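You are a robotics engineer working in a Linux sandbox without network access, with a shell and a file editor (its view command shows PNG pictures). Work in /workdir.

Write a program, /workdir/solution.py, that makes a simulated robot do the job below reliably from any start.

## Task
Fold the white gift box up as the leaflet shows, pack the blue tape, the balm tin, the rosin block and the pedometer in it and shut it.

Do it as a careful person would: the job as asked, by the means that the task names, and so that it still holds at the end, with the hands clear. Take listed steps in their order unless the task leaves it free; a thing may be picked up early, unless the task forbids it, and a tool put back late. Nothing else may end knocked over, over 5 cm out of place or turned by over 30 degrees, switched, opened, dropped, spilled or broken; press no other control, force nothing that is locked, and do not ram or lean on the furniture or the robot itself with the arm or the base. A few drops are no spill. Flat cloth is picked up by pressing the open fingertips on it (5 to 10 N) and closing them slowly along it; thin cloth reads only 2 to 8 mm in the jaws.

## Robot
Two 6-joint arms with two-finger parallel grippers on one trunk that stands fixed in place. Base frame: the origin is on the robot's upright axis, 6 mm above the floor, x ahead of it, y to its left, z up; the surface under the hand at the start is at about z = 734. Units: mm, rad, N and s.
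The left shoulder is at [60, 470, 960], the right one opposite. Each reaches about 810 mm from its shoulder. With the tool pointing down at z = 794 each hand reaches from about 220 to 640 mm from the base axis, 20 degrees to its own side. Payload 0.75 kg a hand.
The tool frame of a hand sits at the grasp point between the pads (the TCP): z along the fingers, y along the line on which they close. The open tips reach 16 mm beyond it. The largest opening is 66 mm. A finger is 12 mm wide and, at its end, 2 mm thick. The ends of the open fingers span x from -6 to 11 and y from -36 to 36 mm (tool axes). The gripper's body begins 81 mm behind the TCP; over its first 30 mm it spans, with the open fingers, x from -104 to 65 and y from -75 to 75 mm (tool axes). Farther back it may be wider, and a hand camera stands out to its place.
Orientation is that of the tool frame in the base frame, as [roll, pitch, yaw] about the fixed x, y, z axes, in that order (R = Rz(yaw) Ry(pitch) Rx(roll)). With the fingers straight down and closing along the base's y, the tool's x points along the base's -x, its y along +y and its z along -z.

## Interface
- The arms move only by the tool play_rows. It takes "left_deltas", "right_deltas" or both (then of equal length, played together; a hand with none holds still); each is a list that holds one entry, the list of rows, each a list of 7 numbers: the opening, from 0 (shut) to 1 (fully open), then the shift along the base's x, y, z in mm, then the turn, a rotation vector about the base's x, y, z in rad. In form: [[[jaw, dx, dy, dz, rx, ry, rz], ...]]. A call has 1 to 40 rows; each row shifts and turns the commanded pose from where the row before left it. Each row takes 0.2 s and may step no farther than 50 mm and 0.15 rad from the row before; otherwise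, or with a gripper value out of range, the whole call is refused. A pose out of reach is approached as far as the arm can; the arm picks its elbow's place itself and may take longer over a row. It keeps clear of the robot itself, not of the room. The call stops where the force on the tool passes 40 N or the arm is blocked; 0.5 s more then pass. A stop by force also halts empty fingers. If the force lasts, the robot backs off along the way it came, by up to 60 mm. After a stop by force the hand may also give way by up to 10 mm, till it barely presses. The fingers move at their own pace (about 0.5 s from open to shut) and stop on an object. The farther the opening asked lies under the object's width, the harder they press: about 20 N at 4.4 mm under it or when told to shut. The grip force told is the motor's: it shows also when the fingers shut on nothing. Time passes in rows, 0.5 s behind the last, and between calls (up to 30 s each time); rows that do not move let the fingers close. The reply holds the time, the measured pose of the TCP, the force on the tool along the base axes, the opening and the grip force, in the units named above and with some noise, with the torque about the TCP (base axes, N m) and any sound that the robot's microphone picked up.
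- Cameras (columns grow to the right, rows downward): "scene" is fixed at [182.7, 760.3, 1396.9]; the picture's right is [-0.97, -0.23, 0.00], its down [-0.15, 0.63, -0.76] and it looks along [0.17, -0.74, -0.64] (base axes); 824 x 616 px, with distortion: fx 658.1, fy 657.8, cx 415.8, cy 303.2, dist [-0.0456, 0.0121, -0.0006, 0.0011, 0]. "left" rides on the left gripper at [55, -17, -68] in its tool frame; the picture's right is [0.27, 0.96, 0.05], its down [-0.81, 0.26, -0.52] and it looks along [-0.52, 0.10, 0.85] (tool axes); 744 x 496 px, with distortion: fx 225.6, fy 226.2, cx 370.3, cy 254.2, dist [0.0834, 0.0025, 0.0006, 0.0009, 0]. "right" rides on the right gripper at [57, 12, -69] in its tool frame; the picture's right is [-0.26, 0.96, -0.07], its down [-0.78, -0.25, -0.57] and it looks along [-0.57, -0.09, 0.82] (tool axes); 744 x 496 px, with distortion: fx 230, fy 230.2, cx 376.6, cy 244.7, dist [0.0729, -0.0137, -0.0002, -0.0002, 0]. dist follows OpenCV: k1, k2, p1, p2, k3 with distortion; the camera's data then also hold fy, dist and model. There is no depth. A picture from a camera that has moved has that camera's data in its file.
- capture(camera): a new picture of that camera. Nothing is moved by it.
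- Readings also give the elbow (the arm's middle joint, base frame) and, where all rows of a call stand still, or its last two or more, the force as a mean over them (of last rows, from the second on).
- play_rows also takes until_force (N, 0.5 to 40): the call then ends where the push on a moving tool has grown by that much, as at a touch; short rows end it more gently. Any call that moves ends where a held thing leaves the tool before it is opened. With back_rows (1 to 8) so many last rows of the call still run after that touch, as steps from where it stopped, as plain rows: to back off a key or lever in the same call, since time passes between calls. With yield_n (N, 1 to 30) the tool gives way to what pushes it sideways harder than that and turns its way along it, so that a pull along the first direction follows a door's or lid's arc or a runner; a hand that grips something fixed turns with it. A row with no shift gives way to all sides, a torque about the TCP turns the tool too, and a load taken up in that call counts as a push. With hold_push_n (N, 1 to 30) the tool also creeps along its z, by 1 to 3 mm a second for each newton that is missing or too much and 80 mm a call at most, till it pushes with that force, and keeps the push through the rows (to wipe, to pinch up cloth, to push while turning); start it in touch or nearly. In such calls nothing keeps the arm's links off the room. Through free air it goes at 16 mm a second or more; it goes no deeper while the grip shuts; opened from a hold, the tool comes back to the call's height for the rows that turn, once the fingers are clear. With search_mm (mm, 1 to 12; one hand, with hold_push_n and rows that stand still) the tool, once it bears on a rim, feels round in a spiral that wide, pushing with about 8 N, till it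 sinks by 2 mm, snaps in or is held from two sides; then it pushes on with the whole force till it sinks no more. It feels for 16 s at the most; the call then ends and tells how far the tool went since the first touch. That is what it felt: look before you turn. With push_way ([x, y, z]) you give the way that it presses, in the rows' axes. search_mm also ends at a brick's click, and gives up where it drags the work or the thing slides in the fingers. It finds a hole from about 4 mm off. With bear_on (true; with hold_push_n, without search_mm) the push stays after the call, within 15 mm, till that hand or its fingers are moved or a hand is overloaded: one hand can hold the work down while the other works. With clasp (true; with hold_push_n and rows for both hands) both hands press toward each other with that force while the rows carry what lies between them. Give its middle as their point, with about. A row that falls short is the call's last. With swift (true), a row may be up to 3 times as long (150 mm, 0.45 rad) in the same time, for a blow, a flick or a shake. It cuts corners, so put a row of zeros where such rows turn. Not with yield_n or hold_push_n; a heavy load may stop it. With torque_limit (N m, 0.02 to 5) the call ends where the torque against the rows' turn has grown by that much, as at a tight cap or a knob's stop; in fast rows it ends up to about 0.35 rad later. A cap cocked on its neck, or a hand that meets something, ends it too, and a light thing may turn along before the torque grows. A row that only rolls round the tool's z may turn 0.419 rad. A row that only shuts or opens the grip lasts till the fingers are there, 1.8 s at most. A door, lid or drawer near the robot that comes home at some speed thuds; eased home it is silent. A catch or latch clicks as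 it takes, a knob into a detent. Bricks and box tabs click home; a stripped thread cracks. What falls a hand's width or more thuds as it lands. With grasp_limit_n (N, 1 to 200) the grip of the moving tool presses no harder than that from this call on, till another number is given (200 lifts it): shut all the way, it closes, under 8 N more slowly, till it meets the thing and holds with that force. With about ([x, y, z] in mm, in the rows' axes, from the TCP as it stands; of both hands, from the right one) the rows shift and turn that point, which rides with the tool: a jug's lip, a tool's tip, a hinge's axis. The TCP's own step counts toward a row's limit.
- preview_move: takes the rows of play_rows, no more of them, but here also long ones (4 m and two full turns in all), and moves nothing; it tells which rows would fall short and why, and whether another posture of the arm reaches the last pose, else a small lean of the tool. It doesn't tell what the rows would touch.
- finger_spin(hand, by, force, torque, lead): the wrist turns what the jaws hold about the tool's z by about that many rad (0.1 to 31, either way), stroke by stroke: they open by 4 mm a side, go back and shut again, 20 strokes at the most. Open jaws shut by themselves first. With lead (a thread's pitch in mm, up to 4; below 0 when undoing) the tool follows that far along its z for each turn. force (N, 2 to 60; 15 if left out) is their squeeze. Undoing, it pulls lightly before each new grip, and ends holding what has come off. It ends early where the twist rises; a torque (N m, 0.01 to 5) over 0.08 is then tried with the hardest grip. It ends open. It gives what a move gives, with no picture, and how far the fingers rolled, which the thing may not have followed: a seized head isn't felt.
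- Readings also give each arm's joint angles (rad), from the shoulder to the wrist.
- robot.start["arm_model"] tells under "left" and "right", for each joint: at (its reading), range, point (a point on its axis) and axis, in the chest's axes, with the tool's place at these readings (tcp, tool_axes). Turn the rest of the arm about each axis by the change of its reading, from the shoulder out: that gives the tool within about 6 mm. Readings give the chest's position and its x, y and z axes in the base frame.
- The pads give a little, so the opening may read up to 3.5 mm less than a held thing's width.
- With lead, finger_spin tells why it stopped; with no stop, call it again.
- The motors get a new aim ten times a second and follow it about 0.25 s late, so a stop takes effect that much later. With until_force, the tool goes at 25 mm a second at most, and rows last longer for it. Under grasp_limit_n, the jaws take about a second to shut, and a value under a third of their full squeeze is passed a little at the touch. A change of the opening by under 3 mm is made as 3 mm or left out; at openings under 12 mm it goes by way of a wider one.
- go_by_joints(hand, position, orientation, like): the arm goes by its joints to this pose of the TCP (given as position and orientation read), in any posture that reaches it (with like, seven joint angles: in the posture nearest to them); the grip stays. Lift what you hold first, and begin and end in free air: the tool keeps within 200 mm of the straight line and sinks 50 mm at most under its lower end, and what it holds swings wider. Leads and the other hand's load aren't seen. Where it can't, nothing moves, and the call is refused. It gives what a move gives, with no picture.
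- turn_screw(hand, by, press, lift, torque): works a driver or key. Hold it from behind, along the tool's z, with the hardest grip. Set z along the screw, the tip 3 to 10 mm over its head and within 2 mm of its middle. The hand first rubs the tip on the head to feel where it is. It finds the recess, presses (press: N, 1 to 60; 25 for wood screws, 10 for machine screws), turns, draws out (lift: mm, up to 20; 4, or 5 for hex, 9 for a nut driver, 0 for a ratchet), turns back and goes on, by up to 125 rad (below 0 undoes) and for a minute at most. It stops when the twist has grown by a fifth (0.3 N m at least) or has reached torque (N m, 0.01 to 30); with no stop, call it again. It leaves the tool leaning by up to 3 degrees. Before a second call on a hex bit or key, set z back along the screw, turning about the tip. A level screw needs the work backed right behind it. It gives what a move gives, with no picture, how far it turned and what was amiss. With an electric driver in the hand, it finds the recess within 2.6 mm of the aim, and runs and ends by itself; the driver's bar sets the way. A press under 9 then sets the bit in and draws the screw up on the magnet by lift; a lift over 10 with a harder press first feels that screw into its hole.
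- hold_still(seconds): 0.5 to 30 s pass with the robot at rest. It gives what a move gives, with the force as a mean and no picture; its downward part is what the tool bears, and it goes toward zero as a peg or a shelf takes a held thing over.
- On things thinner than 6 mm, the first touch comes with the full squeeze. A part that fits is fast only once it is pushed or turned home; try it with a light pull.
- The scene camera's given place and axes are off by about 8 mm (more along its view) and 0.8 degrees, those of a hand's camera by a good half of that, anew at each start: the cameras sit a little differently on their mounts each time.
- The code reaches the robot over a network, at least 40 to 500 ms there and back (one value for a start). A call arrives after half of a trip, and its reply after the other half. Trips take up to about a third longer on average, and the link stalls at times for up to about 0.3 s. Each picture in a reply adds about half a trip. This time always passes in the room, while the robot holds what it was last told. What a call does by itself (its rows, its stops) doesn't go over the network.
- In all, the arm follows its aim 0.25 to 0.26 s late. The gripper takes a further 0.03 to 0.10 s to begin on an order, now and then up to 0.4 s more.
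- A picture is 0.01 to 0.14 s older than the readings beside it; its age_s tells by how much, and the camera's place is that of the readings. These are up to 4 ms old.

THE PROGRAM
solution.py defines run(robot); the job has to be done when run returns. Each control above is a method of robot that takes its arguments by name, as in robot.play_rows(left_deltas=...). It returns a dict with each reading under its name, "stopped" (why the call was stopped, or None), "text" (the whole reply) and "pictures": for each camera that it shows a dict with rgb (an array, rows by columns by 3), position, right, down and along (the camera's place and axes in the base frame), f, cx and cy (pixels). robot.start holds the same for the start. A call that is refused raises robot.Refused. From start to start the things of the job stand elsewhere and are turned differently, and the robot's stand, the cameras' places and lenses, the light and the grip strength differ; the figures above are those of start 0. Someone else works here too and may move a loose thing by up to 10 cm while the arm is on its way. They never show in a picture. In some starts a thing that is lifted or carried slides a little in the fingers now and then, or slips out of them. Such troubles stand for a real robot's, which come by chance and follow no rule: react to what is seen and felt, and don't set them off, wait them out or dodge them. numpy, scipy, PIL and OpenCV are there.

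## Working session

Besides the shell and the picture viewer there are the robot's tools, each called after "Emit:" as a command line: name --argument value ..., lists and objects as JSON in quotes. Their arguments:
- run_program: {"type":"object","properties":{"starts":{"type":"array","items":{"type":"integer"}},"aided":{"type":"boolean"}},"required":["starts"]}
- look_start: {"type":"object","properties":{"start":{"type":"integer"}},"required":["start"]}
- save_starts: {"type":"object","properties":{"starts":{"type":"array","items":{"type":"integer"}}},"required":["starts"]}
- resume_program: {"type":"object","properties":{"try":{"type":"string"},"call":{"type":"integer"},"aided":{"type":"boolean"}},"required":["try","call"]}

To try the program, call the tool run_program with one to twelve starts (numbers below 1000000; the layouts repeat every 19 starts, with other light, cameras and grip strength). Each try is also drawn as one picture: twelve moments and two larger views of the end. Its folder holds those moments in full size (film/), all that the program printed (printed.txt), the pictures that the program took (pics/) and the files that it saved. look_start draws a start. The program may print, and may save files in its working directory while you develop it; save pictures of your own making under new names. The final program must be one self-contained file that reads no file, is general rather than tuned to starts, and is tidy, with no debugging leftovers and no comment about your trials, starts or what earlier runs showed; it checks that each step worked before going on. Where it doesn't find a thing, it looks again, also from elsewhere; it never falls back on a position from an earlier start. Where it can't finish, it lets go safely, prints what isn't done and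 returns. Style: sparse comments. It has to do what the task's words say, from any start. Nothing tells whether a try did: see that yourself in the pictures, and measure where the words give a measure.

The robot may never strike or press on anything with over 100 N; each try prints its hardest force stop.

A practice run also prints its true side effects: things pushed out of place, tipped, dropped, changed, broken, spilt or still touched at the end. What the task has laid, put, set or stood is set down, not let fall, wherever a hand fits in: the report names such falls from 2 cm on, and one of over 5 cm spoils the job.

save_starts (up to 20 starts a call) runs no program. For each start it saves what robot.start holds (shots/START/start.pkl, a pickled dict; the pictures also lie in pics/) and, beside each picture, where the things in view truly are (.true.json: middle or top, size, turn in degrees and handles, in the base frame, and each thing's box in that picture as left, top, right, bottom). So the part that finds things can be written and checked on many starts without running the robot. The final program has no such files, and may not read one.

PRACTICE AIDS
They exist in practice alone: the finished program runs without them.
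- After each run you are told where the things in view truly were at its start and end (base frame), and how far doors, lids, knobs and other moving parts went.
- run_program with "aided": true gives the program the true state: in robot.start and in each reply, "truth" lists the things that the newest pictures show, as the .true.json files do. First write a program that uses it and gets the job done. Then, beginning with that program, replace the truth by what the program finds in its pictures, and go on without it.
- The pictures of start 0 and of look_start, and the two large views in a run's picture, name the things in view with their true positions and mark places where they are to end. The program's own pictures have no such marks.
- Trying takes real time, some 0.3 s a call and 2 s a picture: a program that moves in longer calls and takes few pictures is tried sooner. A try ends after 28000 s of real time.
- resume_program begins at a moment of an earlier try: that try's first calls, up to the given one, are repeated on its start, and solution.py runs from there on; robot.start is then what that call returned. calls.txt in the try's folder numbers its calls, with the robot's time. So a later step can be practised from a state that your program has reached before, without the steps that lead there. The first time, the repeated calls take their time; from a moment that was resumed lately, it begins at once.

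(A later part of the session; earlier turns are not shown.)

```bash
cd /workdir && cat src/20_view.py src/30_box.py src/40_survey.py
```

```text
# ---------------------------------------------------------------- pictures

def camera_pose(picture):
    axes = np.column_stack([picture["right"], picture["down"], picture["along"]])
    return pose(Rotation.from_matrix(axes).as_matrix(), picture["position"])


class View:
    """One picture, with the joints and jaw of the arm that took it."""

    def __init__(self, picture, arm=None):
        self.rgb = cv2.GaussianBlur(np.asarray(picture["rgb"], np.float32), (0, 0), 0.7)
        self.red = self.rgb[..., 0]
        self.focal = vec(picture["f"], picture.get("fy", picture["f"]))
        self.centre = vec(picture["cx"], picture["cy"])
        self.dist = np.asarray(picture.get("dist", np.zeros(5)), float)
        self.arm = arm
        if arm:
            self.q, self.width = arm.q, arm.width

    def project(self, P):
        k1, k2, p1, p2, k3 = self.dist
        flat = P[..., :2] / np.maximum(P[..., 2:], 1e-3)
        x, y = np.moveaxis(flat, -1, 0)
        r2 = x * x + y * y
        k = 1 + r2 * (k1 + r2 * (k2 + r2 * k3))
        bent = np.stack([x * k + 2 * p1 * x * y + p2 * (r2 + 2 * x * x),
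                         y * k + p1 * (r2 + 2 * y * y) + 2 * p2 * x * y], -1)
        return np.where(r2[..., None] < 4, bent, np.clip(flat, -20, 20) * 2) * self.focal + self.centre

    def rays(self, uv):
        bent = (np.asarray(uv, float).reshape(-1, 1, 2) - self.centre) / self.focal
        flat = cv2.undistortPointsIter(bent, np.eye(3), self.dist, None, None, (cv2.TERM_CRITERIA_COUNT, 20, 0))
        return np.column_stack([flat[:, 0], np.ones(len(flat))])


def sample(image, uv):
    return map_coordinates(image, [uv[..., 1], uv[..., 0]], order=1, cval=np.nan)


def edge_normals(view, P, along, outward):
    uv = view.project(P)
    n = unit(view.project(P + 0.1 * along) - uv)[:, ::-1] * [-1, 1]
    return uv, n * np.sign((n * (view.project(P + 0.1 * outward) - uv)).sum(1))[:, None]


def seek_edges(image, uv, n, reach, darkest=0):
    """The steepest fall in brightness along each normal: found, and where."""
    k = np.arange(-reach - 1, reach + 1.01, 0.5)
    v = sample(image, uv[:, None] + n[:, None] * k[:, None])
    fall = np.nan_to_num(v[:, :-4] - v[:, 4:])
    lit = (v > darkest).astype(np.uint8)
    fall *= cv2.erode(lit, np.ones((1, 15), np.uint8))[:, 2:-2]
    j = (fall * np.exp(-0.5 * (k[2:-2] / reach) ** 2)).argmax(1)
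    found = (j > 0) & (j < fall.shape[1] - 1)
    a, b, c = (fall[np.arange(len(j)), np.clip(j + i, 0, fall.shape[1] - 1)] for i in (-1, 0, 1))
    at = k[j + 2] + np.clip(0.25 * (c - a) / np.maximum(2 * b - a - c, 1e-3), -0.75, 0.75)
    return found & (b > 16), uv + n * at[:, None]


def edge_points(segments, spacing):
    """Points, and directions there, spread along line segments."""
    points, along = [], []
    for a, b in segments:
        n = int(norm(b - a) / spacing)
        for t in (np.arange(n) + 0.5) / max(n, 1):
            points.append(a + (b - a) * t)
            along.append(unit(b - a))
    return np.array(points), np.array(along)


def solve(miss, x, spread, soft, rounds=3):
    """Robust least squares with a prior of the given spread around zero. Gives x, misses and Jacobian."""
    for _ in range(rounds):
        r = miss(x)
        J = np.column_stack([miss(x + step) - r for step in np.diag(spread * 1e-3)]) * 1e3
        w = 1 / (soft ** 2 + r ** 2)
        x = x - spread * np.linalg.solve(J.T * w @ J + np.eye(len(x)), J.T @ (w * r) + x / spread)
    return x, miss(x), J / spread


def fit_edges(view, image, T, edges, reaches, spread, darkest=0):
    """Refine T, a rigid shape's pose in the camera. Also gives the fit's weights and the points that agree."""
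    P, along, outward = edges
    x = np.zeros(6)
    for reach in reaches:
        M = twist(x) @ T
        uv, n = edge_normals(view, apply(M, P), along @ M[:3, :3].T, outward @ M[:3, :3].T)
        ok, seen = seek_edges(image, uv, n, reach, darkest)

        def miss(x):
            return ((view.project(apply(twist(x) @ T, P[ok])) - seen[ok]) * n[ok]).sum(1)

        x, r, J = solve(miss, x, spread, max(reach / 5, 0.6))
    ok[ok] = close = abs(r) < 0.9
    return twist(x) @ T, J[close].T @ J[close], ok


# ---------------------------------------------------------------- the box

# Box frame: origin in the middle of the floor panel, y toward the lid. Outlines are given for x > 0.
CARD = 3.0
HALF_OUTLINE = [
    (0, -187.3), (27.2, -187.3), (29.2, -190.4), (60.4, -190.4), (62.4, -187.3), (75.9, -187.3), (78.8, -141.5),
    (78.8, -134.5), (84.6, -134.5), (84.6, -143.2), (117.8, -143.2), (127.8, -122.7), (127.8, -83), (129.6, -83),
    (129.6, 83), (127.8, 83), (127.8, 118.8), (117.6, 138.9), (84.7, 138.9), (84.7, 135), (77.7, 135),
    (77.7, 140.9), (86.3, 143.1), (97.6, 151.7), (108.2, 167.8), (117.1, 184.7), (117.1, 275.8), (78, 291.2),
    (77.8, 298), (72.3, 298), (60.6, 337.7), (0, 337.7)]
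HALF_SLOT = [(26.6, -82), (26.6, -77.8), (63, -77.8), (63, -82), (26.6, -82)]

# Panel: its parent, a point on its crease, the way it lies from there, and its outline.
PANELS = {"floor": (None, (0, 0), (0, 1), [(81.5, -86.6), (81.5, 86.6)]),
          "front": ("floor", (0, -86.6), (0, -1), [(83, -134.6), (83, -86.6)]),
          "top": ("front", (0, -134.6), (0, -1), [(78.8, -141.5), (78.8, -134.6)]),
          "inner": ("top", (0, -141.5), (0, -1), [(75.9, -187.3), (78.8, -141.5)]),
          "back": ("floor", (0, 86.6), (0, 1), [(81.5, 86.6), (81.5, 134.4)]),
          "lid": ("back", (0, 134.4), (0, 1), [(77.6, 134.4), (77.6, 297.5)]),
          "flap": ("lid", (0, 297.5), (0, 1), [(72.3, 297.5), (60.6, 337.7)])}
for *_, half in PANELS.values():
    half += [(-x, y) for x, y in half[::-1]]
for hand, s in zip(HANDS, (-1, 1)):
    for name, parent, (x, y), (u, v), outline in (
            ("side", "floor", (81.5, 0), (1, 0), [(81.5, -83), (129.6, -83), (129.6, 83), (81.5, 83)]),
            ("front ear", hand + " side", (106, -83.1), (0, -1), [(84.6, -83)] + HALF_OUTLINE[9:13]),
            ("back ear", hand + " side", (106, 83.2), (0, 1), HALF_OUTLINE[15:19] + [(84.7, 83)]),
            ("wing", "lid", (77.6, 230), (1, 0), HALF_OUTLINE[21:28])):
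        PANELS[f"{hand} {name}"] = parent, (s * x, y), (s * u, v), [(s * x, y) for x, y in outline[::s]]


def grid(outline):
    outline = np.array(outline, float)
    rim = np.vstack([np.linspace(a, b, int(norm(b - a) / 14) + 2) for a, b in zip(outline, np.roll(outline, 1, 0))])
    rings = np.linspace(0, 1, int(np.ptp(outline, axis=0).min() / 30) + 2)[1:]
    return np.insert(np.vstack([rim.mean(0) + (rim - rim.mean(0)) * k for k in rings]), 2, 0, 1)


GRIDS = {name: grid(panel[3]) for name, panel in PANELS.items()}


def crease(name):
    """Frame on a panel's crease in the flat blank: x points away from the panel, z up."""
    _, point, way, _ = PANELS[name]
    return level(*point, 0, np.arctan2(-way[1], -way[0]))


class Box:
    """Where the box is and how far each crease is folded, in degrees."""

    def __init__(self, place, angles=None):
        self.place = place
        self.angles = dict(angles or dict.fromkeys(PANELS, 0.0))

    def frame(self, name):
        """Takes a panel's points from the flat blank to where they are now."""
        parent, point, way, _ = PANELS[name]
        if parent is None:
            return self.place
        return self.frame(parent) @ turn(vec(*point, 0), (way[1], -way[0], 0), self.angles[name])

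    def crease(self, name):
        return self.frame(PANELS[name][0]) @ crease(name)

    def balls(self, names=PANELS):
        P = np.vstack([apply(self.frame(name), GRIDS[name]) for name in names])
        return np.c_[P, np.full(len(P), 3.0)]


def blank_edges():
    lines = [np.insert(np.array(line, float), 2, CARD / 2, 1) for line in (HALF_OUTLINE, HALF_SLOT)]
    lines += [line[::-1] * [-1, 1, 1] for line in lines]
    P, along = edge_points([(a, b) for line in lines for a, b in zip(line, line[1:]) if norm(b - a) > 9], 2.5)
    return P, along, np.cross(along, Z)


BLANK = blank_edges()


def search_blank(view, camera, z, yaws, near=None):
    """The place on the plane at height z where the picture's edges best match the flat blank."""
    cell, half = 4.0, 90
    xs, ys = np.meshgrid(np.arange(0, 900, cell), np.arange(-700, 900, cell), indexing="ij")
    top = sample(view.red, view.project(apply(inv(camera), np.stack([xs, ys, xs * 0 + z], -1))))
    top = np.log(np.where(top > 40, top, np.nan))
    slope = np.nan_to_num(np.stack(np.gradient(top), -1))
    slope = cv2.GaussianBlur((slope / np.hypot(norm(slope), 0.12)[..., None]).astype(np.float32), (0, 0), 2)
    slope = cv2.copyMakeBorder(slope, half, half, half, half, cv2.BORDER_CONSTANT)
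    allowed = True if near is None else np.hypot(xs - near[0], ys - near[1]) < 70
    best = []
    for yaw in yaws:
        R = rot(Z * yaw)
        shape = np.zeros((2 * half + 1, 2 * half + 1, 2), np.float32)
        i, j = np.round(BLANK[0] @ R.T / cell).astype(int).T[:2] + half
        np.add.at(shape, (i, j), -(BLANK[2] @ R.T)[:, :2])
        score = cv2.matchTemplate(slope, shape, cv2.TM_CCORR) * allowed
        k = score.argmax()
        best.append((score.flat[k], xs.flat[k], ys.flat[k], z, yaw))
    return level(*max(best)[1:])


def fit_blank(view, T, reaches=(20, 14, 9, 6, 4, 3, 2)):
    """The flat blank's pose in the camera and the weights of that fit, or None where it does not match."""
    T, weights, ok = fit_edges(view, view.red, T, BLANK, reaches, vec(0.05, 0.05, 0.05, 20, 20, 20), darkest=35)
    if ok.sum() < 200:
        return None
    uv = view.project(apply(T, BLANK[0]))
    lit = sample(cv2.erode(view.red, np.ones((7, 7))), uv) > 45
    return (T, weights) if (ok & lit).sum() > 0.6 * lit.sum() else None


# ---------------------------------------------------------------- calibration

class Survey:
    """Calibrates joints and cameras against pictures of the flat blank and touches on it."""

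    ARM_SPREAD = np.r_[[0.03] * 3, [0.06] * 3, [0.007] * 3, 4, 4, 6]
    SCENE_SPREAD = np.r_[[0.015] * 3, 10, 10, 20]
    PLAY = np.diag(vec(0.002, 0.002, 0.002, 0.5, 0.5, 0.4) ** 2)

    def __init__(self, rig):
        self.arms = rig.arms
        self.scene_given = camera_pose(rig.robot.start["pictures"]["scene"])
        self.scene = self.scene_given
        self.places, self.sightings, self.touches = [], [], []
        self.z = 742.0

    @property
    def box(self):
        x, y, yaw = self.places[-1]
        return level(x, y, self.z, yaw)

    def camera(self, arm, q=None):
        if arm is None:
            return self.scene
        return arm.fk((arm.q if q is None else q) + arm.offset) @ arm.bracket @ twist(arm.mount)

    def new_place(self, T):
        self.places.append(vec(T[0, 3], T[1, 3], heading(T)))

    def add(self, view, T, weights):
        cov = np.linalg.inv(weights / 4 + np.eye(6) * 1e-6) + self.PLAY
        q = view.q if view.arm else None
        self.sightings.append((view.arm, q, len(self.places) - 1, inv(T), np.linalg.cholesky(np.linalg.inv(cov)).T))
        self.adjust()

    def adjust(self):
        places, z = np.array(self.places), self.z

        def miss(x):
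            for arm, part in zip(self.arms, x[:24].reshape(2, 12)):
                arm.offset, arm.mount = part[:6], part[6:]
            self.scene = self.scene_given @ twist(x[24:30])
            self.z = z + x[30]
            self.places = list(places + x[31:].reshape(-1, 3))
            boxes = [level(p[0], p[1], self.z, p[2]) for p in self.places]
            seen = [W @ untwist(inv(self.camera(arm, q)) @ boxes[i] @ T) for arm, q, i, T, W in self.sightings]
            felt = [(arm.fk(q + arm.offset)[2, 3] - self.z - CARD / 2) / 0.3 for arm, q in self.touches]
            return np.concatenate(seen + [felt])

        x = np.concatenate([np.r_[a.offset, a.mount] for a in self.arms]
                           + [untwist(inv(self.scene_given) @ self.scene), np.zeros(1 + places.size)])
        spread = np.r_[self.ARM_SPREAD, self.ARM_SPREAD, self.SCENE_SPREAD, 20, [50, 50, 0.2] * len(places)]
        for soft in (12, 4, 1.5):
            x, self.misses, _ = solve(miss, x, spread * 1.5, soft, 2)
```

```bash
cd /workdir && cat src/45_room.py src/50_job.py dev/exp.py
```

```text
# ---------------------------------------------------------------- planning

# Balls (x, y, z, radius) that cover a hand and one finger, measured from the fingertips.
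PALM = np.array([(x, y, -104, 17) for x in (-14, 14) for y in (-62, -31, 0, 31, 62)] + [
    (56, 0, -98, 20), (-86, 0, -133, 29), (-50, 0, -128, 24), (0, 0, -140, 36), (0, 0, -180, 34), (0, 0, -216, 40)], float)
FINGER = np.array([(0, 2, -7, 6), (0, 5, -19, 9), (-9, 7, -34, 9), (9, 7, -34, 9), (-15, 11, -52, 12),
                   (15, 11, -52, 12), (-19, 15, -74, 15), (19, 15, -74, 15)], float)
TRUNK_X, TRUNK_Z = 180, 833


def balls(arm, q, jaw):
    T, _, points = arm.chain(q + arm.offset)
    finger = FINGER + (0, jaw / 2, 0, 0)
    hand = np.vstack([finger, finger * (1, -1, 1, 1), PALM])
    forearm = [np.r_[points[3] + (points[2] - points[3]) * t, 36] for t in (0.2, 0.4, 0.6, 0.8)]
    return np.vstack([np.c_[apply(T, hand[:, :3]), hand[:, 3]], forearm])


def clearance(A, B):
    return (cdist(A[:, :3], B[:, :3]) - A[:, 3:] - B[:, 3]).min() if len(B) else 999.0


def tight(room, wanted):
    """A cost that is 0 with the wanted room, 1 with none, and steep beyond."""
    return max(0, 1 - room / wanted) ** 2


class Option:
    """One way for an arm to do a stroke, given as (pose, jaw) stops, with what speaks against it."""

    def __init__(self, arm, stops, cost=0.0, avoid=(), **choices):
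        self.__dict__.update(choices, arm=arm, stops=stops, cost=cost, avoid=avoid)


class Planner(Rig):
    """Chooses postures and free paths that keep clear of the robot, the room and the box."""

    def __init__(self, robot):
        super().__init__(robot)
        self.box, self.table, self.things = None, 0.0, np.zeros((0, 4))

    def other(self, arm):
        return self.arms[arm is self.left]

    def body(self, arm):
        return balls(arm, arm.q, arm.width)

    def room(self, B):
        trunk = np.maximum(B[:, 0] - TRUNK_X, B[:, 2] - TRUNK_Z) - B[:, 3]
        table = (B[:, 2] - B[:, 3] - self.table)[B[:, 3] > 15]
        return min(trunk.min(), table.min() + 8, clearance(B, self.things))

    def rate(self, options, keep=40):
        """The best of the options, with the costs of reach and of nearness to the room added."""
        for option in options:
            arm = option.arm
            option.q = np.array([arm.joints(stop[0]) for stop in option.stops])
            turns = abs(np.diff(option.q, axis=0)).max(initial=0)
            option.cost += tight(min(map(arm.margin, option.q)), 0.16) + max(0, turns - 0.7) ** 2 * 4
            option.cost += max(0, abs(option.q[:, 3]).max() - 1.3)
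        rated = []
        for option in sorted(options, key=lambda o: o.cost)[:3 * keep]:
            option.balls = np.vstack([balls(option.arm, q, stop[1]) for q, stop in zip(option.q, option.stops)])
            option.cost += tight(self.room(option.balls), 16)
            option.cost += tight(clearance(option.balls[option.balls[:, 3] > 10], option.avoid), 16)
            rated.append(option)
        return sorted(rated, key=lambda o: o.cost)[:keep]

    def choose(self, options, others=None, worst=2.5):
        """The best option, or the best pair of options for the two arms."""
        options = self.rate(options)
        partners = self.rate(others) if others else [Option(None, [], balls=self.body(self.other(options[0].arm)))]
        cost, pair = np.inf, None
        for a, b in sorted(product(options, partners), key=lambda p: p[0].cost + p[1].cost):
            if a.cost + b.cost < cost and (c := a.cost + b.cost + tight(clearance(a.balls, b.balls), 16)) < cost:
                cost, pair = c, (a, b)
        self.cost = cost
        if cost > worst:
            raise Failed("there is no room for the hands")
        return pair if others else pair[0]

    def route(self, arm, T, jaw):
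        """Joint waypoints to T through free air, or None."""
        q, other = arm.joints(T), self.body(self.other(arm))
        card = self.box.balls() if self.box else np.zeros((0, 4))

        def room(q):
            B = balls(arm, q, max(jaw, arm.jaw))
            return min(self.room(B), clearance(B, other), clearance(B, card), B[0, 2] - self.table, 20)

        def over(T, height, back):
            away = unit((arm.shoulder - T[:3, 3]) * (0.3, 1, 0)) * back
            q = arm.joints(shift(*away[:2], max(0, self.table + height - T[2, 3])) @ T)
            return np.clip(q, *arm.limits.T)

        if clearance(balls(arm, q, jaw), other) < 0:
            return None
        needed, best = min(room(arm.goal), room(q)) - 3, (-np.inf, None)
        for back, height in product((0, 50, 110, 170), (0, 70, 110, 160, 220, 290)):
            ways = [arm.goal, over(arm.target, height, back), over(T, height, back), q]
            free = min(room(a + (b - a) * t) for a, b in zip(ways, ways[1:])
                       for t in np.linspace(0, 1, int((abs(b - a) * (25, 25, 20, 8, 10, 5)).max()) + 2))
            best = max(best, (free, ways[1:]), key=lambda b: b[0])
            if free >= needed:
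                break
        return best[1] if best[0] >= min(needed, 2) else None

    def goto(self, arm, T, jaw):
        other = self.other(arm)
        ways = self.route(arm, T, jaw)
        if not other.busy and (not ways or clearance(balls(arm, ways[-1], jaw), self.body(other)) < 25):
            self.swing(other, self.route(other, other.rest, other.jaw) or [other.goal], other.jaw)
            ways = self.route(arm, T, jaw)
        if not ways:
            raise Failed(f"the {arm.name} hand has no free way")
        self.swing(arm, ways, jaw)

    def approach(self, arm, T, jaw, height=60, short=10):
        """Come down on T from above, and stop a little short of it."""
        self.goto(arm, shift(0, 0, height) @ T, jaw)
        arm.busy = True
        self.move(arm, shift(0, 0, short) @ T)
        self.settle(arm)

    def leave(self, arm, height=60, jaw=None):
        self.work(arm, (shift(0, 0, height) @ arm.target, arm.jaw if jaw is None else jaw), step=12)
        arm.busy = False
        self.sync(arm)

    def park(self, arm):
        self.goto(arm, arm.rest, OPEN)


# ---------------------------------------------------------------- the job

class Job(Planner):
    STEPS = ("find_blank", "calibrate_both")

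    def __init__(self, robot):
        super().__init__(robot)
        self.survey = Survey(self)

    def look(self, arm=None):
        name = arm.name if arm else "scene"
        return View(self.robot.capture(camera=name)["pictures"][name], arm)

    def adopt_survey(self):
        self.box, self.table = Box(self.survey.box), self.survey.z - CARD / 2

    def spot_blank(self, view):
        camera = self.survey.camera(view.arm)
        found = fit_blank(view, inv(camera) @ search_blank(view, camera, self.survey.z, rad(np.arange(-180, 180, 4))))
        if found:
            self.survey.new_place(camera @ found[0])
            self.survey.add(view, *found)
            self.adopt_survey()
        return bool(found)

    def sight_blank(self, arm):
        view, camera = self.look(arm), self.survey.camera(arm)
        found = fit_blank(view, inv(camera) @ self.survey.box)
        if not found:
            yaws = heading(self.survey.box) + rad(np.arange(-9, 10, 3))
            found = fit_blank(view, inv(camera) @ search_blank(view, camera, self.survey.z, yaws, self.survey.box[:2, 3]))
        if found:
            self.survey.add(view, *found)
            self.adopt_survey()
        return bool(found)

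    def find_blank(self):
        if self.spot_blank(View(self.robot.start["pictures"]["scene"])):
            return
        raise Failed("the flat box was not found")

    def viewpoints(self, arm, count):
        """Varied postures from which the hand's camera sees much of the blank."""
        rng, options = np.random.default_rng(1), []
        for _ in range(3000):
            p = apply(self.survey.box, rng.uniform((-90, -260, 55), (50, 200, 170)))
            T = tool(p, rng.uniform(-180, 180), rng.uniform(-32, 32, 2))
            q, body = arm.joints(T), apply(T, (-20, 0, -110))
            rays = unit(apply(inv(T @ arm.bracket) @ self.survey.box, BLANK[0][::8]))
            seen = (abs(rays[:, 0]) < 1.3 * rays[:, 2]) & (abs(rays[:, 1] / rays[:, 2] + 0.45) < 0.5)
            if (arm.margin(q) > 0.12 and abs(q[3]) < 1.3 and seen.mean() > 0.45
                    and body[0] > 280 and apply(inv(self.survey.box), body)[0] < 90):
                options.append(q)
        options = np.array(options)
        chosen = [options[norm(options - np.median(options, 0)).argmin()]]
        while len(chosen) < count:
            apart = norm((options[:, None] - chosen) * [3, 3, 2, 2, 1.5, 0.8]).min(1)
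            chosen.append(options[apart.argmax()])
        return [arm.fk(q + arm.offset) for q in chosen[:1] + sorted(chosen[1:], key=lambda q: q[5])]

    def touch(self, arm, T):
        """Lower the shut fingertips from above T until they rest on something."""
        self.move(arm, (shift(0, 0, 25) @ T, 0), shift(0, 0, 16) @ T)
        self.settle(arm)
        for height in np.arange(12, -25, -4):
            before = arm.at[2, 3]
            self.work(arm, shift(0, 0, height) @ T, step=2)
            if before - arm.at[2, 3] < 1.5 and arm.at[2, 3] - arm.target[2, 3] > 3:
                return
        raise Failed("the fingertips did not meet the card")

    def calibrate(self, arm):
        for T in self.viewpoints(arm, 9):
            self.goto(arm, T, OPEN)
            print(self.sight_blank(arm), gap(arm.at, arm.target)*vec(1,1000), end=' ')
        print('\n',arm.servo*1000)
        T = self.survey.box @ tool((-20, -40 + 40 * arm.side, CARD / 2), -40 * arm.side)
        self.goto(arm, shift(0, 0, 70) @ T, 0)
        self.touch(arm, T)
        self.survey.touches.append((arm, arm.q))
        self.survey.adjust()
        self.adopt_survey()
        print(arm.offset*1000, arm.mount, self.survey.z, self.survey.places, np.sqrt(np.mean(self.survey.misses**2)))
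        self.move(arm, shift(0, 0, 100) @ arm.target)
        self.park(arm)

    def calibrate_both(self):
        self.calibrate(self.left)
        self.calibrate(self.right)


def leaning(arm,p,spin,lean,swing=0):
    """tool at p, leaning toward the shoulder turned by swing"""
    d=arm.shoulder-p; a=np.arctan2(d[1],d[0])
    return level(*p,a+rad(swing))@tool((0,0,0),180+spin-swing,(lean,0))
def holds(j,arm,spots,avoid=()):
    o=[]
    for (x,y),spin,(lean,sw) in product(spots,(-135,-90,-45,0,45,90,135),[(0,0)]+list(product((20,35,50),(-50,0,50)))):
        T=leaning(arm,apply(j.box.place,(x,y,1.5)),spin,lean,sw); c=np.tanh(T[2,:2]*-8)*(6,2)
        o.append(Option(arm,[(T@shift(*-c,0),0)],(lean/120)**2+(spin/900)**2,avoid,at=(x,y,spin,lean,sw)))
    return o
def hold(j,o,F=20):
    T,jaw=o.stops[0]; j.approach(o.arm,T,jaw,60); j.work(o.arm,T,(T,jaw,-Z*F))
def pad(C,x,z,along,out,spin,w,side=0):
    return C@turn(vec(x,along,z),Y,-out)@turn(vec(x,along,z),X,-side)@tool((x+w/2,along,z),spin)
def edge(r,t): return -r*np.cos(rad(t))-1.5*np.sin(rad(t)),r*np.sin(rad(t))-1.5*np.cos(rad(t))
def lever(j,arm,name,G=5,to=36):
    b=true_box(j); s=1 if name[0]=='r' else -1; opp=('left side','right side')[s<0]; th=b.angles[opp]
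    C=b.crease(name)@pose(rot(Z*np.pi)); inw=C[:3,0]; e=vec(*edge(48.1,th))-(163,0); r=norm(e); t0=deg(np.arctan2(e[1]+1.5,-e[0]))
    o=[Option(arm,[(pad(C,*edge(r,t),0,6,sp,66,sd),66) for t in (t0,t0+to/2,t0+to)],(sd/60)**2,al=0,sp=sp,k=sd) for sd in ((0,-15,15,-25,25) if th>8 else (0,)) for sp in (90,-90)]
    w,h=j.choose(o,holds(j,j.other(arm),[(s*89,0)]))
    hold(j,h); C=true_box(j).crease(name)@pose(rot(Z*np.pi))
    P=lambda x,z,wd=66: pad(C,x,z,w.al,6,w.sp,wd,w.k)
    T=P(e[0]-4,-1.5); j.approach(arm,T,66); j.work(arm,T,(T,66,-Z*4)); T=P(e[0],-1.5,58)
    j.work(arm,(T,30,-Z*3+inw*5),step=30,grasp_limit_n=G); j.grip(arm,30)
    for ts in ((1,3,6,10,15,20,26,to),(25,18)):
        j.work(arm,*[(P(*(edge(r,t+t0)-vec(0,e[1]+1.5)),58),30,inw*5+Z*2) for t in ts],step=3); o=T_(j,ts[-1],arm.name)
        if 0<arm.width<32 and 'MOCK' not in globals(): break
    j.work(arm,(shift(*(-inw*8))@arm.target,66),grasp_limit_n=200); j.leave(arm,40); j.leave(h.arm); j.box.angles[name]=12; T_(j,'rest',arm.name)
def fold_side(j,arm,name,to=165):
    b=true_box(j); s=1 if name[0]=='r' else -1; th=b.angles[name]; C=b.crease(name); inw=C[:3,0]
    def P(t,al,sp,side,back=0):
        x,z=edge(48.1,t); out=np.interp(t,(0,60,90),(12,12,0))
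        if t<=90: dz=min(z+1,10); return pad(C,x+dz*np.tan(rad(out))-back,z-dz,al,out,sp,50,side)
        return pad(C,*edge(38.1,t),al,0,sp,50,side)
    o=[Option(arm,[(P(t,-al,sp,-side),50) for t in (th,60,100,150)],(al/150)**2+(side/100)**2,k=(-al,sp,-side)) for al in (0,25) for sp in (90,-90) for side in (0,15,30,40)]
    w,h=j.choose(o,holds(j,j.other(arm),product((0,-20*s),(-20*s,-40*s))))
    hold(j,h); C=true_box(j).crease(name)
    j.approach(arm,P(th,*w.k,6),50); j.work(arm,P(th,*w.k,6))
    for ts in ((th,25,35,45,60,75,90,105,120,135,145,152,160),):
        j.work(arm,*[(P(t,*w.k),50,(inw*max(np.sin(rad(t)),t<90)+Z*np.cos(rad(t))*0.6)*6) for t in ts]); T_(j,ts[-1],arm.name)
    j.robot.hold_still(seconds=10); T_(j,'dwell',arm.name)
    j.work(arm,*[P(t,*w.k) for t in (140,120,100,80,70)],step=6); j.leave(arm); j.leave(h.arm); j.box.angles[name]=82; T_(j,'rest',arm.name)
def e3(j):
    L,R=j.arms
    steps=dict(side1=lambda:fold_side(j,R,'left side'),side2=lambda:fold_side(j,L,'right side'),ears1=lambda:ears(j,R,('left front ear','right front ear')),
      nudged=lambda:(nudge(j,R,'left side'),nudge(j,L,'right side')),front=lambda:tipup(j,L,'front',[(0,-103)],list(product([(82.5,y,25) for y in (20,50)],(90,-90),(0,20),(0,-15),(0,))),45),rolled=lambda:roll(j,R),
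      seated=lambda:carry(j,R,410,70,2),ears2=lambda:ears(j,L,('left back ear','right back ear')),
      back=lambda:tipup(j,R,'back',[(0,103)],list(product([(-81.5,y,14) for y in (-10,-20)],(90,-90),(-35,-25),(0,-8),(0,))),38),
      up=lambda:(raise_lid(j,L,120),carry(j,R,385,50,22)),wing1=lambda:wing(j,L,'right wing'),wing2=lambda:wing(j,L,'left wing'))
    ks=list(steps)
    for k in ks[ks.index(OPT['stage'])+1 if OPT['stage'] in ks else 0:]:
        steps[k](); checkpoint(j,k)
        if k==OPT.get('end'): break


def drag2(j,x,y,yaw,F=7):
    L,R=j.arms; b=true_box(j); D=level(x,y,b.place[2,3],rad(yaw))@inv(b.place); o=[]
    for arm,spots in ((L,[(0,160),(0,220)]),(R,[(0,-160),(-40,-110)])):
        o.append(holds(j,arm,spots))
        for k in o[-1]: T=k.stops[0][0]; k.stops.append((pose(T[:3,:3],apply(D,T[:3,3])),0))
    pair=j.choose(*o)
    for k in pair: hold(j,k,F)
    n=max(gap(k.stops[0][0],k.stops[1][0])[0] for k in pair)//5+1
    j.play({k.arm:k.arm.line([(blend(k.stops[0][0],k.stops[1][0],t),0,-Z*F+0.45*F*unit(k.stops[1][0][:3,3]-k.stops[0][0][:3,3])) for t in np.arange(n+1)/n],8) for k in pair},False)
    T_(j,'drag')
    for k in pair: j.work(k.arm,k.arm.target); j.leave(k.arm)
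    j.box.place=D@b.place; true_box(j)


def postures(leans=(20,35,50)):
    return [(sp,l,sw) for sp,(l,sw) in product((-135,-90,-45,0,45,90,135),[(0,0)]+list(product(leans,(-50,0,50))))]


def ears(j,arm,names,to=145):
    b=true_box(j)
    for name in names:
        s=1 if name[0]=='r' else -1; f=-1 if 'front' in name else 1
        def P(t,k):
            e=rad(t); r=48; x,y=s*(82.5+1.5*np.cos(e)-r*np.sin(e)),f*(83+r*np.cos(e)+7*np.sin(e))
            return j.box.place@tool((x,y,11),k[0],(s*np.interp(t,(80,145),(4,-15)),f*k[1]*np.interp(t,(-10,60),(k[2],1))))@shift(0,18*s*np.sign(k[0]),0),36
        o=[Option(arm,[P(t,k) for t in (-20,30,60,90,to)],((k[1]-25)/30)**2,k=k) for k in product((90,-90),(17,25,35),(0,1))]
        w,h=j.choose(o,holds(j,j.other(arm),[(0,0),(0,-f*40)])); hold(j,h,18); true_box(j)
        j.approach(arm,P(j.box.angles[name]-18,w.k)[0],36,55,0)
        for ts in ((-10,0,15,30,45,60,75,90,105,120,135,to),):
            j.work(arm,*[P(t,w.k) for t in ts],step=4); T_(j,ts[-1],arm.name)
        j.robot.hold_still(seconds=5)
        j.work(arm,*[P(t,w.k) for t in (120,95,70,60)],step=8); j.leave(arm); j.leave(h.arm); j.box.angles[name]=80; T_(j,'rest')


def roll(j,arm):
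    b=true_box(j); th=b.angles['front']; assert th>12
    def P(x,z,lam,w,k): return j.box.crease('front')@turn(vec(x,0,z),Y,-lam)@turn(vec(x,0,z),X,-k[1])@tool((x-w/2,0,z),k[0]),w
    up=[(*edge(r,t),45,0,0) for r,t in ((112,th-8),(88,th-8),(88,40),(88,55),(88,70),(88,90))]
    over=[(17,84,42,26,2),(33,72,38,44,4),(39,54,27,46,5),(38,38,14,41,6),(33,24,6,35,6),(28,14,0,30,4),(26,6,-5,31,2)]
    o=[Option(arm,[P(*s[:4],k) for s in up[1::2]+over],(k[1]/70)**2,k=k) for k in product((90,-90),(0,-12,12,-24,24))]
    w,h=j.choose(o,holds(j,j.other(arm),[(0,0),(0,30),(0,60)])); hold(j,h); inw=true_box(j).crease('front')[:3,0]
    j.approach(arm,*P(*up[0][:4],w.k),60,0)
    for ss in (up+over[:4],over[4:]):
        j.work(arm,*[P(*s[:4],w.k)+(inw*3-Z*s[4],) for s in ss],step=4); T_(j,ss[-1][1],arm.name)
    shut=lambda w,**k: j.robot.play_rows(**{arm.name+'_deltas':[[arm.row(arm.aim,w)]*2]},**k)
    shut(0); T_(j,'squeeze',arm.name)
    for lam in (-5,4,-5,4,-5): j.work(arm,P(3.5,7,lam,0,w.k)+(inw*-8,)); T_(j,lam,arm.name)
    j.work(arm,P(3.5,7,0,0,w.k))
    shut(30); T_(j,'open',arm.name); j.leave(arm,70); j.leave(h.arm); j.box.angles.update(front=90,top=90,inner=90); T_(j,'rest')


def nudge(j,arm,name,to=96):
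    b=true_box(j); s=1 if name[0]=='r' else -1; th=b.angles[name]; C=b.crease(name); inw=C[:3,0]
    P=lambda t,al,sp,side: pad(C,edge(48.1,t)[0],34,al,0,sp,40,side)
    o=[Option(arm,[(P(t,-al,sp,-side),40) for t in (th-15,to)],(al/150)**2+(side/100)**2,k=(-al,sp,-side)) for al in (0,25) for sp in (90,-90) for side in (0,15,30,40)]
    w,h=j.choose(o,holds(j,j.other(arm),product((0,-20*s),(-20*s,-40*s))))
    hold(j,h); C=true_box(j).crease(name)
    j.approach(arm,P(th-15,*w.k),40,40,0); j.work(arm,(P(to,*w.k),40,inw*3)); j.robot.hold_still(seconds=5); T_(j,'nudge',arm.name)
    j.work(arm,P(70,*w.k)); j.leave(arm,40); j.leave(h.arm); j.box.angles[name]=85; T_(j,'rest',arm.name)


def tipup(j,arm,name,spots,grips,to):
    def P(t,k):
        g,sp,l0,l1,lx=k; C=j.box.crease(name); M=C@turn(vec(0,0,0),Y,-t)@inv(C)@j.box.place
        return j.box.place@tool(apply(inv(j.box.place)@M,g),sp,(lx,l0+(l1-l0)*t/to))
    true_box(j); o=[Option(arm,[(P(t,k),30) for t in (0,to/2,to)],(to-abs(k[2]-k[3]))/100,k=k) for k in grips]
    w,h=j.choose(o,holds(j,j.other(arm),spots)); hold(j,h); true_box(j)
    j.approach(arm,P(0,w.k),30,50,0); j.grip(arm,0); T_(j,'pinch',arm.name)
    for ts in ((5,10),(20,),(30,to)):
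        j.work(arm,*[(P(t,w.k),0,Z*2) for t in ts],step=6); T_(j,ts[-1])
    j.robot.hold_still(seconds=3); j.work(arm,P(to*0.75,w.k),P(to*0.55,w.k),step=6); j.leave(h.arm,70)
    j.work(arm,P(to*0.25,w.k),P(0,w.k),step=6); j.grip(arm,30); j.leave(arm,50); j.box.angles[name]=to*0.55; T_(j,'rest')


def raise_lid(j,arm,to=135):
    b=true_box(j); th=b.angles['back']; assert th>8
    def P(t,r,k):
        x,_,z=apply(inv(j.box.crease('back'))@posed(j,back=min(t,90),lid=max(t-90,0)).frame('lid'),(0,86.6+r,-2.5))
        return pad(j.box.crease('back'),x,z,0,k[1],k[0],0,k[2]),0
    path=[(266,th-4),(232,th-4)]+[(232,t) for t in np.linspace(th+8,to,9)]
    o=[Option(arm,[P(t,r,k) for r,t in path[::2]],(k[2]/70)**2,k=k) for k in product((90,-90),(35,45),(0,-15,15))]
    w,h=j.choose(o,holds(j,j.other(arm),[(0,0),(0,-30)],posed(j,back=90,lid=to-90).balls())); hold(j,h); true_box(j)
    j.approach(arm,*P(*path[0][::-1],w.k),60,0); j.work(arm,*[P(t,r,w.k) for r,t in path],step=8); j.robot.hold_still(seconds=10); T_(j,to)
    j.work(arm,*[P(t,232,w.k) for t in (120,105,90,75,60,45)],P(45,275,w.k),step=10); j.leave(arm); j.leave(h.arm); j.box.angles.update(back=45,lid=16); T_(j,'rest')


def wing(j,arm,name,to=125):
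    s=1 if name[0]=='r' else -1; true_box(j)
    def P(t,r,k,w=0,y=252):
        c=vec(s*77.6,y,0); T=pose(np.c_[X,Z,-Y],c+X*s*r)@pose(rot(Y*rad(-s*k[1]))@rot(Z*rad(k[0])))
        return j.box.frame('lid')@turn(c,-Y*s,t)@T,w
    def Q(t,k,r=26,more=0): return P(t/2-90,-r*np.sin(rad(t/2)),k,2*r*np.cos(rad(t/2))+3+more)
    ks=list(product((0,180),(20,30,40,50,60))); lid=j.box.balls(('lid','flap'))
    w,h=j.choose([Option(arm,[(P(0,25,k)[0]@shift(0,0,-55),36)]+[P(t,25,k) for t in (0,45,90,to)],0,lid,k=k) for k in ks],holds(j,j.other(arm),[(0,0),(0,-30)],j.box.balls())); hold(j,h); true_box(j)
    T=P(0,25,w.k)[0]; j.goto(arm,T@shift(0,0,-55),36); arm.busy=True; j.move(arm,T); j.settle(arm); j.grip(arm,0); T_(j,'pinch',arm.name)
    for ts in (range(0,91,15),(105,to)): j.work(arm,*[P(t,25,w.k) for t in ts]); T_(j,ts[-1],arm.name)
    j.robot.hold_still(seconds=8); j.work(arm,*[P(t,25,w.k) for t in (120,100,80)],step=5); j.grip(arm,20); j.work(arm,arm.target@shift(0,0,-55),step=12); j.sync(arm)
    j.box.angles[name]=75; T_(j,'rest',arm.name); th=true_box(j).angles[name]
    w=j.choose([Option(arm,[(Q(th,k)[0]@shift(0,0,-55),60)]+[Q(t,k) for t in (th,120,170)],((k[1]-30)/80)**2,k=k) for k in product((0,180),(15,30,45,60))])
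    T,jaw=Q(th,w.k,more=16); j.goto(arm,T@shift(0,0,-55),jaw); j.move(arm,T); j.settle(arm); T_(j,'astride',arm.name)
    for ts in ((th,100,120),(140,160,170)): j.work(arm,*[Q(t,w.k) for t in ts],step=2); T_(j,ts[-1],arm.name)
    j.robot.hold_still(seconds=8); T_(j,'dwell',arm.name); j.work(arm,Q(130,w.k),Q(90,w.k,more=10)); j.work(arm,arm.target@shift(0,0,-55),step=12); j.leave(arm,5); j.leave(h.arm); j.box.angles[name]=92; T_(j,'rest')


def carry(j,arm,x,y,yaw):
    b=true_box(j); to=level(x,y,b.place[2,3],rad(yaw))
    w=j.choose([Option(arm,[(B@tool((0,-83,28),sp),36) for B in (b.place,to)]) for sp in (0,180)]); (A,_),(B,_)=w.stops
    j.approach(arm,A,36,50,0); j.grip(arm,0); j.work(arm,B,step=6); j.grip(arm,36); j.leave(arm); j.box.place=to; T_(j,'carried')


def posed(j,**a): return Box(j.box.place,{**j.box.angles,**a})
```

```bash
cd /workdir && cat dev/harness.py dev/build.py dev/mock.py dev/station.py dev/ed.py dev/lib.py tmp/crop.py; ls runs/050_start0 runs/050_start0/pics | head -60
```

```text
import pickle, base64, zlib, io, traceback, time
np.set_printoptions(precision=1,suppress=True,linewidth=200)
SHORT={'left side':'Ls','right side':'Rs','left front ear':'Lf','right front ear':'Rf','left back ear':'Lb','right back ear':'Rb','front wall':'F','wall top':'T','inner wall':'I','back wall':'B','lid':'lid','left lid wing':'Lw','right lid wing':'Rw','lid flap':'flap'}
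JOB=[]; LOG=[]; SEEN={}
class Spy:
    def __init__(s,robot): s.r=robot; s.start=robot.start; s.Refused=robot.Refused; s.n=0; s.last=robot.start; s.move=robot.start; s.keys=set(robot.start)|{'taken'}; s.pics=[]
    def __getattr__(s,k):
        f=getattr(s.r,k)
        def g(**kw):
            s.n+=1
            try: r=s.last=f(**kw)
            except s.Refused as e: s.n-=1; print('   [',s.n,k,'refused',str(e)[:150],']'); raise
            if 't' in r: s.move=r
            if k=='play_rows' and JOB:
                for a in JOB[0].arms: a.read(r); LOG.append((s.n,a.name,a.ik(a.aim),a.q,r[a.name+'_wrist_force'],r[a.name+'_torque'],a.way,r['stopped'],a.name+'_deltas' in kw))
            for l in r['text'].splitlines():
                if k not in ('preview_move','capture') and l.split(':')[0] not in s.keys and 'allow a turn' not in l and 'stops so far' not in l and '_mean ' not in l: print('   [',s.n,l[:400],']')
            return r
        return g
class Pk(pickle.Pickler):
    def persistent_id(s,o):
        if isinstance(o,Spy): return 'spy'
        if isinstance(o,type) and o.__module__==Spy.__module__: return o.__name__
def true_state(job,cam='scene',reply=None):
    r=reply or job.robot.capture(camera=cam); o={}
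    for t in r.get('truth',[]):
        n=t['name'][15:]
        if n in SHORT: o[SHORT[n]]=t['now']
        elif t['name']=='white gift box': o['box']=t['centre']+[t['yaw'],t['tilt']]
    return o
def T_(job,label='',cam='scene',only=None):
    o=true_state(job,cam); m=job.robot.move
    s=' '.join(f'{k}={v:.0f}' for k,v in o.items() if k!='box' and (abs(v-SEEN.get(k,0))>1.2 or k in (only or '')) and not SEEN.update({k:v}))
    hs=''; f=lambda v:','.join(f'{x:.0f}' for x in v)
    for a in job.arms:
        p=apply(inv(job.box.place),a.at[:3,3])
        if p[2]<200 and cam in ('scene',a.name): hs+=f" {a.name[0]}({f(p[:2])},{p[2]:.1f})e({f(p-apply(inv(job.box.place),a.target[:3,3]))})w{a.width:.0f}g{m[a.name+'_finger_force']:.0f}F({f(a.push@job.box.place[:3,:3])}){norm(m[a.name+'_wrist_force']):.0f}"
    print(f'#{job.robot.n} {label}: {s} B({f(o.get("box",[]))}){hs}'); return o


LONG={'front wall':'front','wall top':'top','inner wall':'inner','back wall':'back','left lid wing':'left wing','right lid wing':'right wing','lid flap':'flap'}
def true_box(job,cam='scene'):
    """true box in the calibrated frame"""
    if not hasattr(job,'tb'): job.tb=job.box; job.gauge=None
    if 'MOCK' in globals(): return job.box
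    b=Box(np.eye(4),job.box.angles); got=[]; seen=set()
    for cam in ('scene','right','left'):
        for t in job.robot.capture(camera=cam)['truth']:
            n=t['name'][15:]; n=LONG.get(n,n) if t['name']!='white gift box' else 'floor'
            if n in PANELS: b.angles[n]=t.get('now',0); seen.add(n); got+=[(n,t['centre'])]*(n not in ('lid','flap','left wing','right wing'))
        if b.angles['back']<5 or {'back','lid'}<=seen: break
    else: print('   unseen',{'back','lid'}-seen)
    def mid(n):
        o=np.array(PANELS[n][3]); return np.r_[(o.min(0)+o.max(0))/2,0]-Y*1.5*(n=='inner')
    P=np.array([apply(b.frame(n),mid(n)) for n,_ in got]); Q=np.array([c for _,c in got]); p,q=P-P.mean(0),Q-Q.mean(0)
    R=rot(Z*np.arctan2(np.cross(p,q)[:,2].sum(),(p*q)[:,:2].sum())); T=pose(R,Q.mean(0)-R@P.mean(0)); T[2,3]=0
    if job.gauge is None: job.gauge=job.box.place@inv(T)
    b.place=job.gauge@T; job.tb=b; job.box=b; return b
_choose=Planner.choose
def choose(j,*a,**k):
    r=_choose(j,*a,worst=999)
    if j.cost>(0 if 'MOCK' in globals() else 0.8): why(j,*(r if isinstance(r,tuple) else (r,)))
    if j.cost>k.get('worst',2.5): raise Failed('no room')
    return r
Planner.choose=choose
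def checkpoint(job,name):
    with open(f'ck_{name}_{job.robot.n}.pkl','wb') as f: Pk(f).dump((job,job.robot.n))
def run(robot):
    spy=Spy(robot)
    if STATE:
        class Up(pickle.Unpickler):
            def persistent_load(s,k): return spy if k=='spy' else globals()[k]
        job,spy.n=Up(io.BytesIO(zlib.decompress(base64.b64decode(STATE)))).load()
        if isinstance(job.box,np.ndarray): job.adopt_survey(); job.things=np.zeros((0,4))
        for a in job.arms: a.force=np.r_[getattr(a,'force',FREE),FREE][:6]
    else: job=Job(spy)
    steps=list(Job.STEPS); JOB.append(job)
    if STATE: steps=steps[steps.index(OPT['stage'])+1:] if OPT['stage'] in steps else []
    if 'to' in OPT: steps=steps[:steps.index(OPT['to'])+1] if OPT['to'] in steps else []
    try:
        for s in steps:
            getattr(job,s)(); checkpoint(job,s)
        if 'exp' in OPT: globals()[OPT['exp']](job)
    except Exception as e:
        print('File "'+' > '.join(f'{t.name}:{t.lineno}' for t in traceback.extract_tb(e.__traceback__)[1:]),repr(e)[:80])
    pickle.dump(LOG,open('servo.pkl','wb'))
def why(j,*os):
    s=f'cost {j.cost:.2f}'
    for o in os:
        m=np.minimum(o.q-o.arm.limits[:,0],o.arm.limits[:,1]-o.q).min(0)
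        s+=f' | {o.arm.name[0]} j{m.argmin()} {m.min():.2f} q3 {abs(o.q[:,3]).max():.1f} room {j.room(o.balls):.0f} {getattr(o,"k",getattr(o,"at",""))}'
    if len(os)>1: s+=f' | apart {clearance(os[0].balls,os[1].balls):.0f}'
    print(s)
import sys, glob, base64, zlib, os
a=sys.argv[1:]
src=''.join(open(f).read() for f in sorted(glob.glob('/workdir/src/*.py')))
if a[:1]!=['final']:
    o=dict(x.split('=') for x in a); st='None'
    if 'from' in o:
        run,stage=o['from'].split(':'); f=glob.glob(f'/workdir/runs/{run}/ck_{stage}_[0-9]*.pkl')[0]
        st=repr(base64.b64encode(zlib.compress(open(f,'rb').read()))); print('resume',f'runs/{run}','call',f.split('_')[-1][:-4]); o['stage']=stage
    src+=f'\nSTATE={st}\nOPT={o!r}\n'+open('/workdir/dev/harness.py').read()
    if 'exp' in o: src+=open('/workdir/dev/exp.py').read()
compile(src,'solution.py','exec')
open('/workdir/solution.py','w').write(src)
"""dry run of solution.py on a purely kinematic robot"""
import runpy, pickle, numpy as np, os, sys, gc, io, contextlib
from scipy.spatial.transform import Rotation as Rot
os.makedirs('/workdir/tmp/mock',exist_ok=True); os.chdir('/workdir/tmp/mock')
G={'__name__':'sol'}; exec(compile(open('/workdir/solution.py').read(),'/workdir/solution.py','exec'),G)
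class Robot:
    Refused=RuntimeError
    start=pickle.load(open(f'/workdir/shots/{sys.argv[1] if len(sys.argv)>1 else 0}/start.pkl','rb')); job=None
    def rep(s,**k):
        s.job=s.job or [o for o in gc.get_objects() if isinstance(o,G['Job'])][0]; r=dict(s.start)
        for a in s.job.arms:
            T=a.fk(a.goal)@G['shift'](0,0,-16); r[a.name+'_position']=T[:3,3].tolist(); r[a.name+'_orientation']=Rot.from_matrix(T[:3,:3]).as_euler('xyz').tolist(); r[a.name+'_width']=a.jaw
        return r
    preview_move=play_rows=go_by_joints=capture=hold_still=rep
G['MOCK']=True; G['checkpoint']=lambda *a:None
o=io.StringIO()
with contextlib.redirect_stdout(o): G['run'](Robot())
t=o.getvalue(); print('mock:','\n'.join(l for l in t.splitlines() if l[:1]!='#')[-2500:])
"""costs of the planned ops (solution.py as built) at several box places: station.py x,y,yaw ..."""
import pickle, numpy as np, os, sys, io, contextlib, multiprocessing as mp
os.environ['OMP_NUM_THREADS']='1'; os.chdir('/workdir/tmp/mock')
def one(st):
    G={'__name__':'sol'}; exec(compile(open('/workdir/solution.py').read(),'/workdir/solution.py','exec'),G)
    class Robot:
        Refused=RuntimeError; start=pickle.load(open('/workdir/shots/0/start.pkl','rb'))
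        def rep(s,**k): return dict(s.start)
        preview_move=play_rows=go_by_joints=capture=hold_still=rep
    G['MOCK']=True; J=G['Job']; out=[]; cs=[]
    def play(j,paths,*a,**k):
        for arm,p in paths.items(): arm.q=arm.goal=p[-1][0]; arm.jaw=arm.width=p[-1][1]
    def goto(j,arm,T,jaw): play(j,{arm:[(arm.joints(T),jaw)]})
    def leave(j,arm,*a,**k): goto(j,arm,arm.rest,0)
    def choose(j,*a,**k): r=G['_choose'](j,*a,worst=1e9); cs.append(j.cost); return r
    def ck(j,name): out.append(name+' '+'/'.join(f'{min(c,9.9):.1f}' for c in cs)); cs.clear()
    J.play,J.goto,J.leave,J.choose=play,goto,leave,choose; J.sync=J.settle=lambda *a,**k:None; G['checkpoint']=ck; G['T_']=lambda *a,**k:{}
    e=G[G['OPT']['exp']]
    def ex(j):
        j.box.place=G['level'](st[0],st[1],j.box.place[2,3],np.radians(st[2]))
        for a in j.arms: leave(j,a)
        e(j)
    G[G['OPT']['exp']]=ex; o=io.StringIO()
    with contextlib.redirect_stdout(o): G['run'](Robot())
    return f'{st} '+' '.join(out)+' '+o.getvalue()[-150:].strip()
from itertools import product
sts=[s for a in sys.argv[1:] for s in product(*[list(map(int,p.split('/'))) for p in a.split(',')])]
with mp.Pool() as p: print('\n'.join(p.map(one,sts)))
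def sub(f,*pairs):
    f='/workdir/'+f; s=open(f).read()
    for a,b in zip(pairs[::2],pairs[1::2]):
        assert s.count(a)==1,(f,a,s.count(a)); s=s.replace(a,b)
    open(f,'w').write(s)
import re
def setdef(f,code):
    """replace (or append) the def/method that code starts with"""
    f='/workdir/'+f; s=open(f).read(); code=code.strip('\n')
    ind=re.match(r' *',code).group()
    for part in re.split(r'\n+(?=%sdef )'%ind,code):
        name=re.match(r' *def (\w+)',part).group(1); sep='\n\n' if ind else '\n\n\n'
        m=re.search(r'^%sdef %s\(.*?(?=^ {0,%d}\S|\Z)'%(ind,name,len(ind)),s,re.S|re.M)
        s=s[:m.start()]+part+sep+s[m.end():] if m else s.rstrip('\n')+sep+part+'\n\n'
    open(f,'w').write(s)
def deldef(f,*names):
    f='/workdir/'+f; s=open(f).read()
    for name in names:
        ind=re.search(r'^( *)def %s\('%name,s,re.M).group(1)
        m=re.search(r'^%sdef %s\(.*?(?=^ {0,%d}\S|\Z)'%(ind,name,len(ind)),s,re.S|re.M); s=s[:m.start()]+s[m.end():]
    open(f,'w').write(s)
import glob, pickle, numpy as np
exec(''.join(open(f).read() for f in sorted(glob.glob('/workdir/src/*.py'))))
np.set_printoptions(precision=1,suppress=True,linewidth=200)
def start(s): return pickle.load(open(f'/workdir/shots/{s}/start.pkl','rb'))
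import cv2, numpy as np, sys
out=sys.argv[1]; cols=int(sys.argv[2]); sc=float(sys.argv[3]); x0,y0,x1,y1=map(int,sys.argv[4].split(',')); fs=sys.argv[5:]
o=[]
for f in fs:
    c=cv2.resize(cv2.imread(f)[y0:y1,x0:x1],None,fx=sc,fy=sc,interpolation=cv2.INTER_CUBIC if sc>1 else cv2.INTER_AREA)
    c=(255*(c/255.)**0.7).astype(np.uint8)
    cv2.putText(c,f.split('/')[-1][:-4],(3,15),0,0.5,(0,0,255),1); o.append(c)
while len(o)%cols: o.append(o[0]*0)
cv2.imwrite(out,np.vstack([np.hstack(o[i:i+cols]) for i in range(0,len(o),cols)]))
runs/050_start0:
calls.txt
ck_up_439.pkl
ck_wing1_478.pkl
film
film.png
pics
printed.txt
servo.pkl
solution.py

runs/050_start0/pics:
475_scene.json
475_scene.png
476_scene.json
476_scene.png
481_scene.json
481_scene.png
490_scene.json
490_scene.png
497_scene.json
497_scene.png
498_scene.json
498_scene.png
506_scene.json
506_scene.png
507_scene.json
507_scene.png
512_scene.json
512_scene.png
516_left.json
516_left.png
518_left.json
518_left.png
520_left.json
520_left.png
526_left.json
526_left.png
527_scene.json
527_scene.png
528_right.json
528_right.png
529_left.json
529_left.png
532_left.json
532_left.png
534_left.json
534_left.png
536_left.json
536_left.png
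538_left.json
538_left.png
545_scene.json
545_scene.png
546_scene.json
546_scene.png
547_right.json
547_right.png
548_left.json
548_left.png
```

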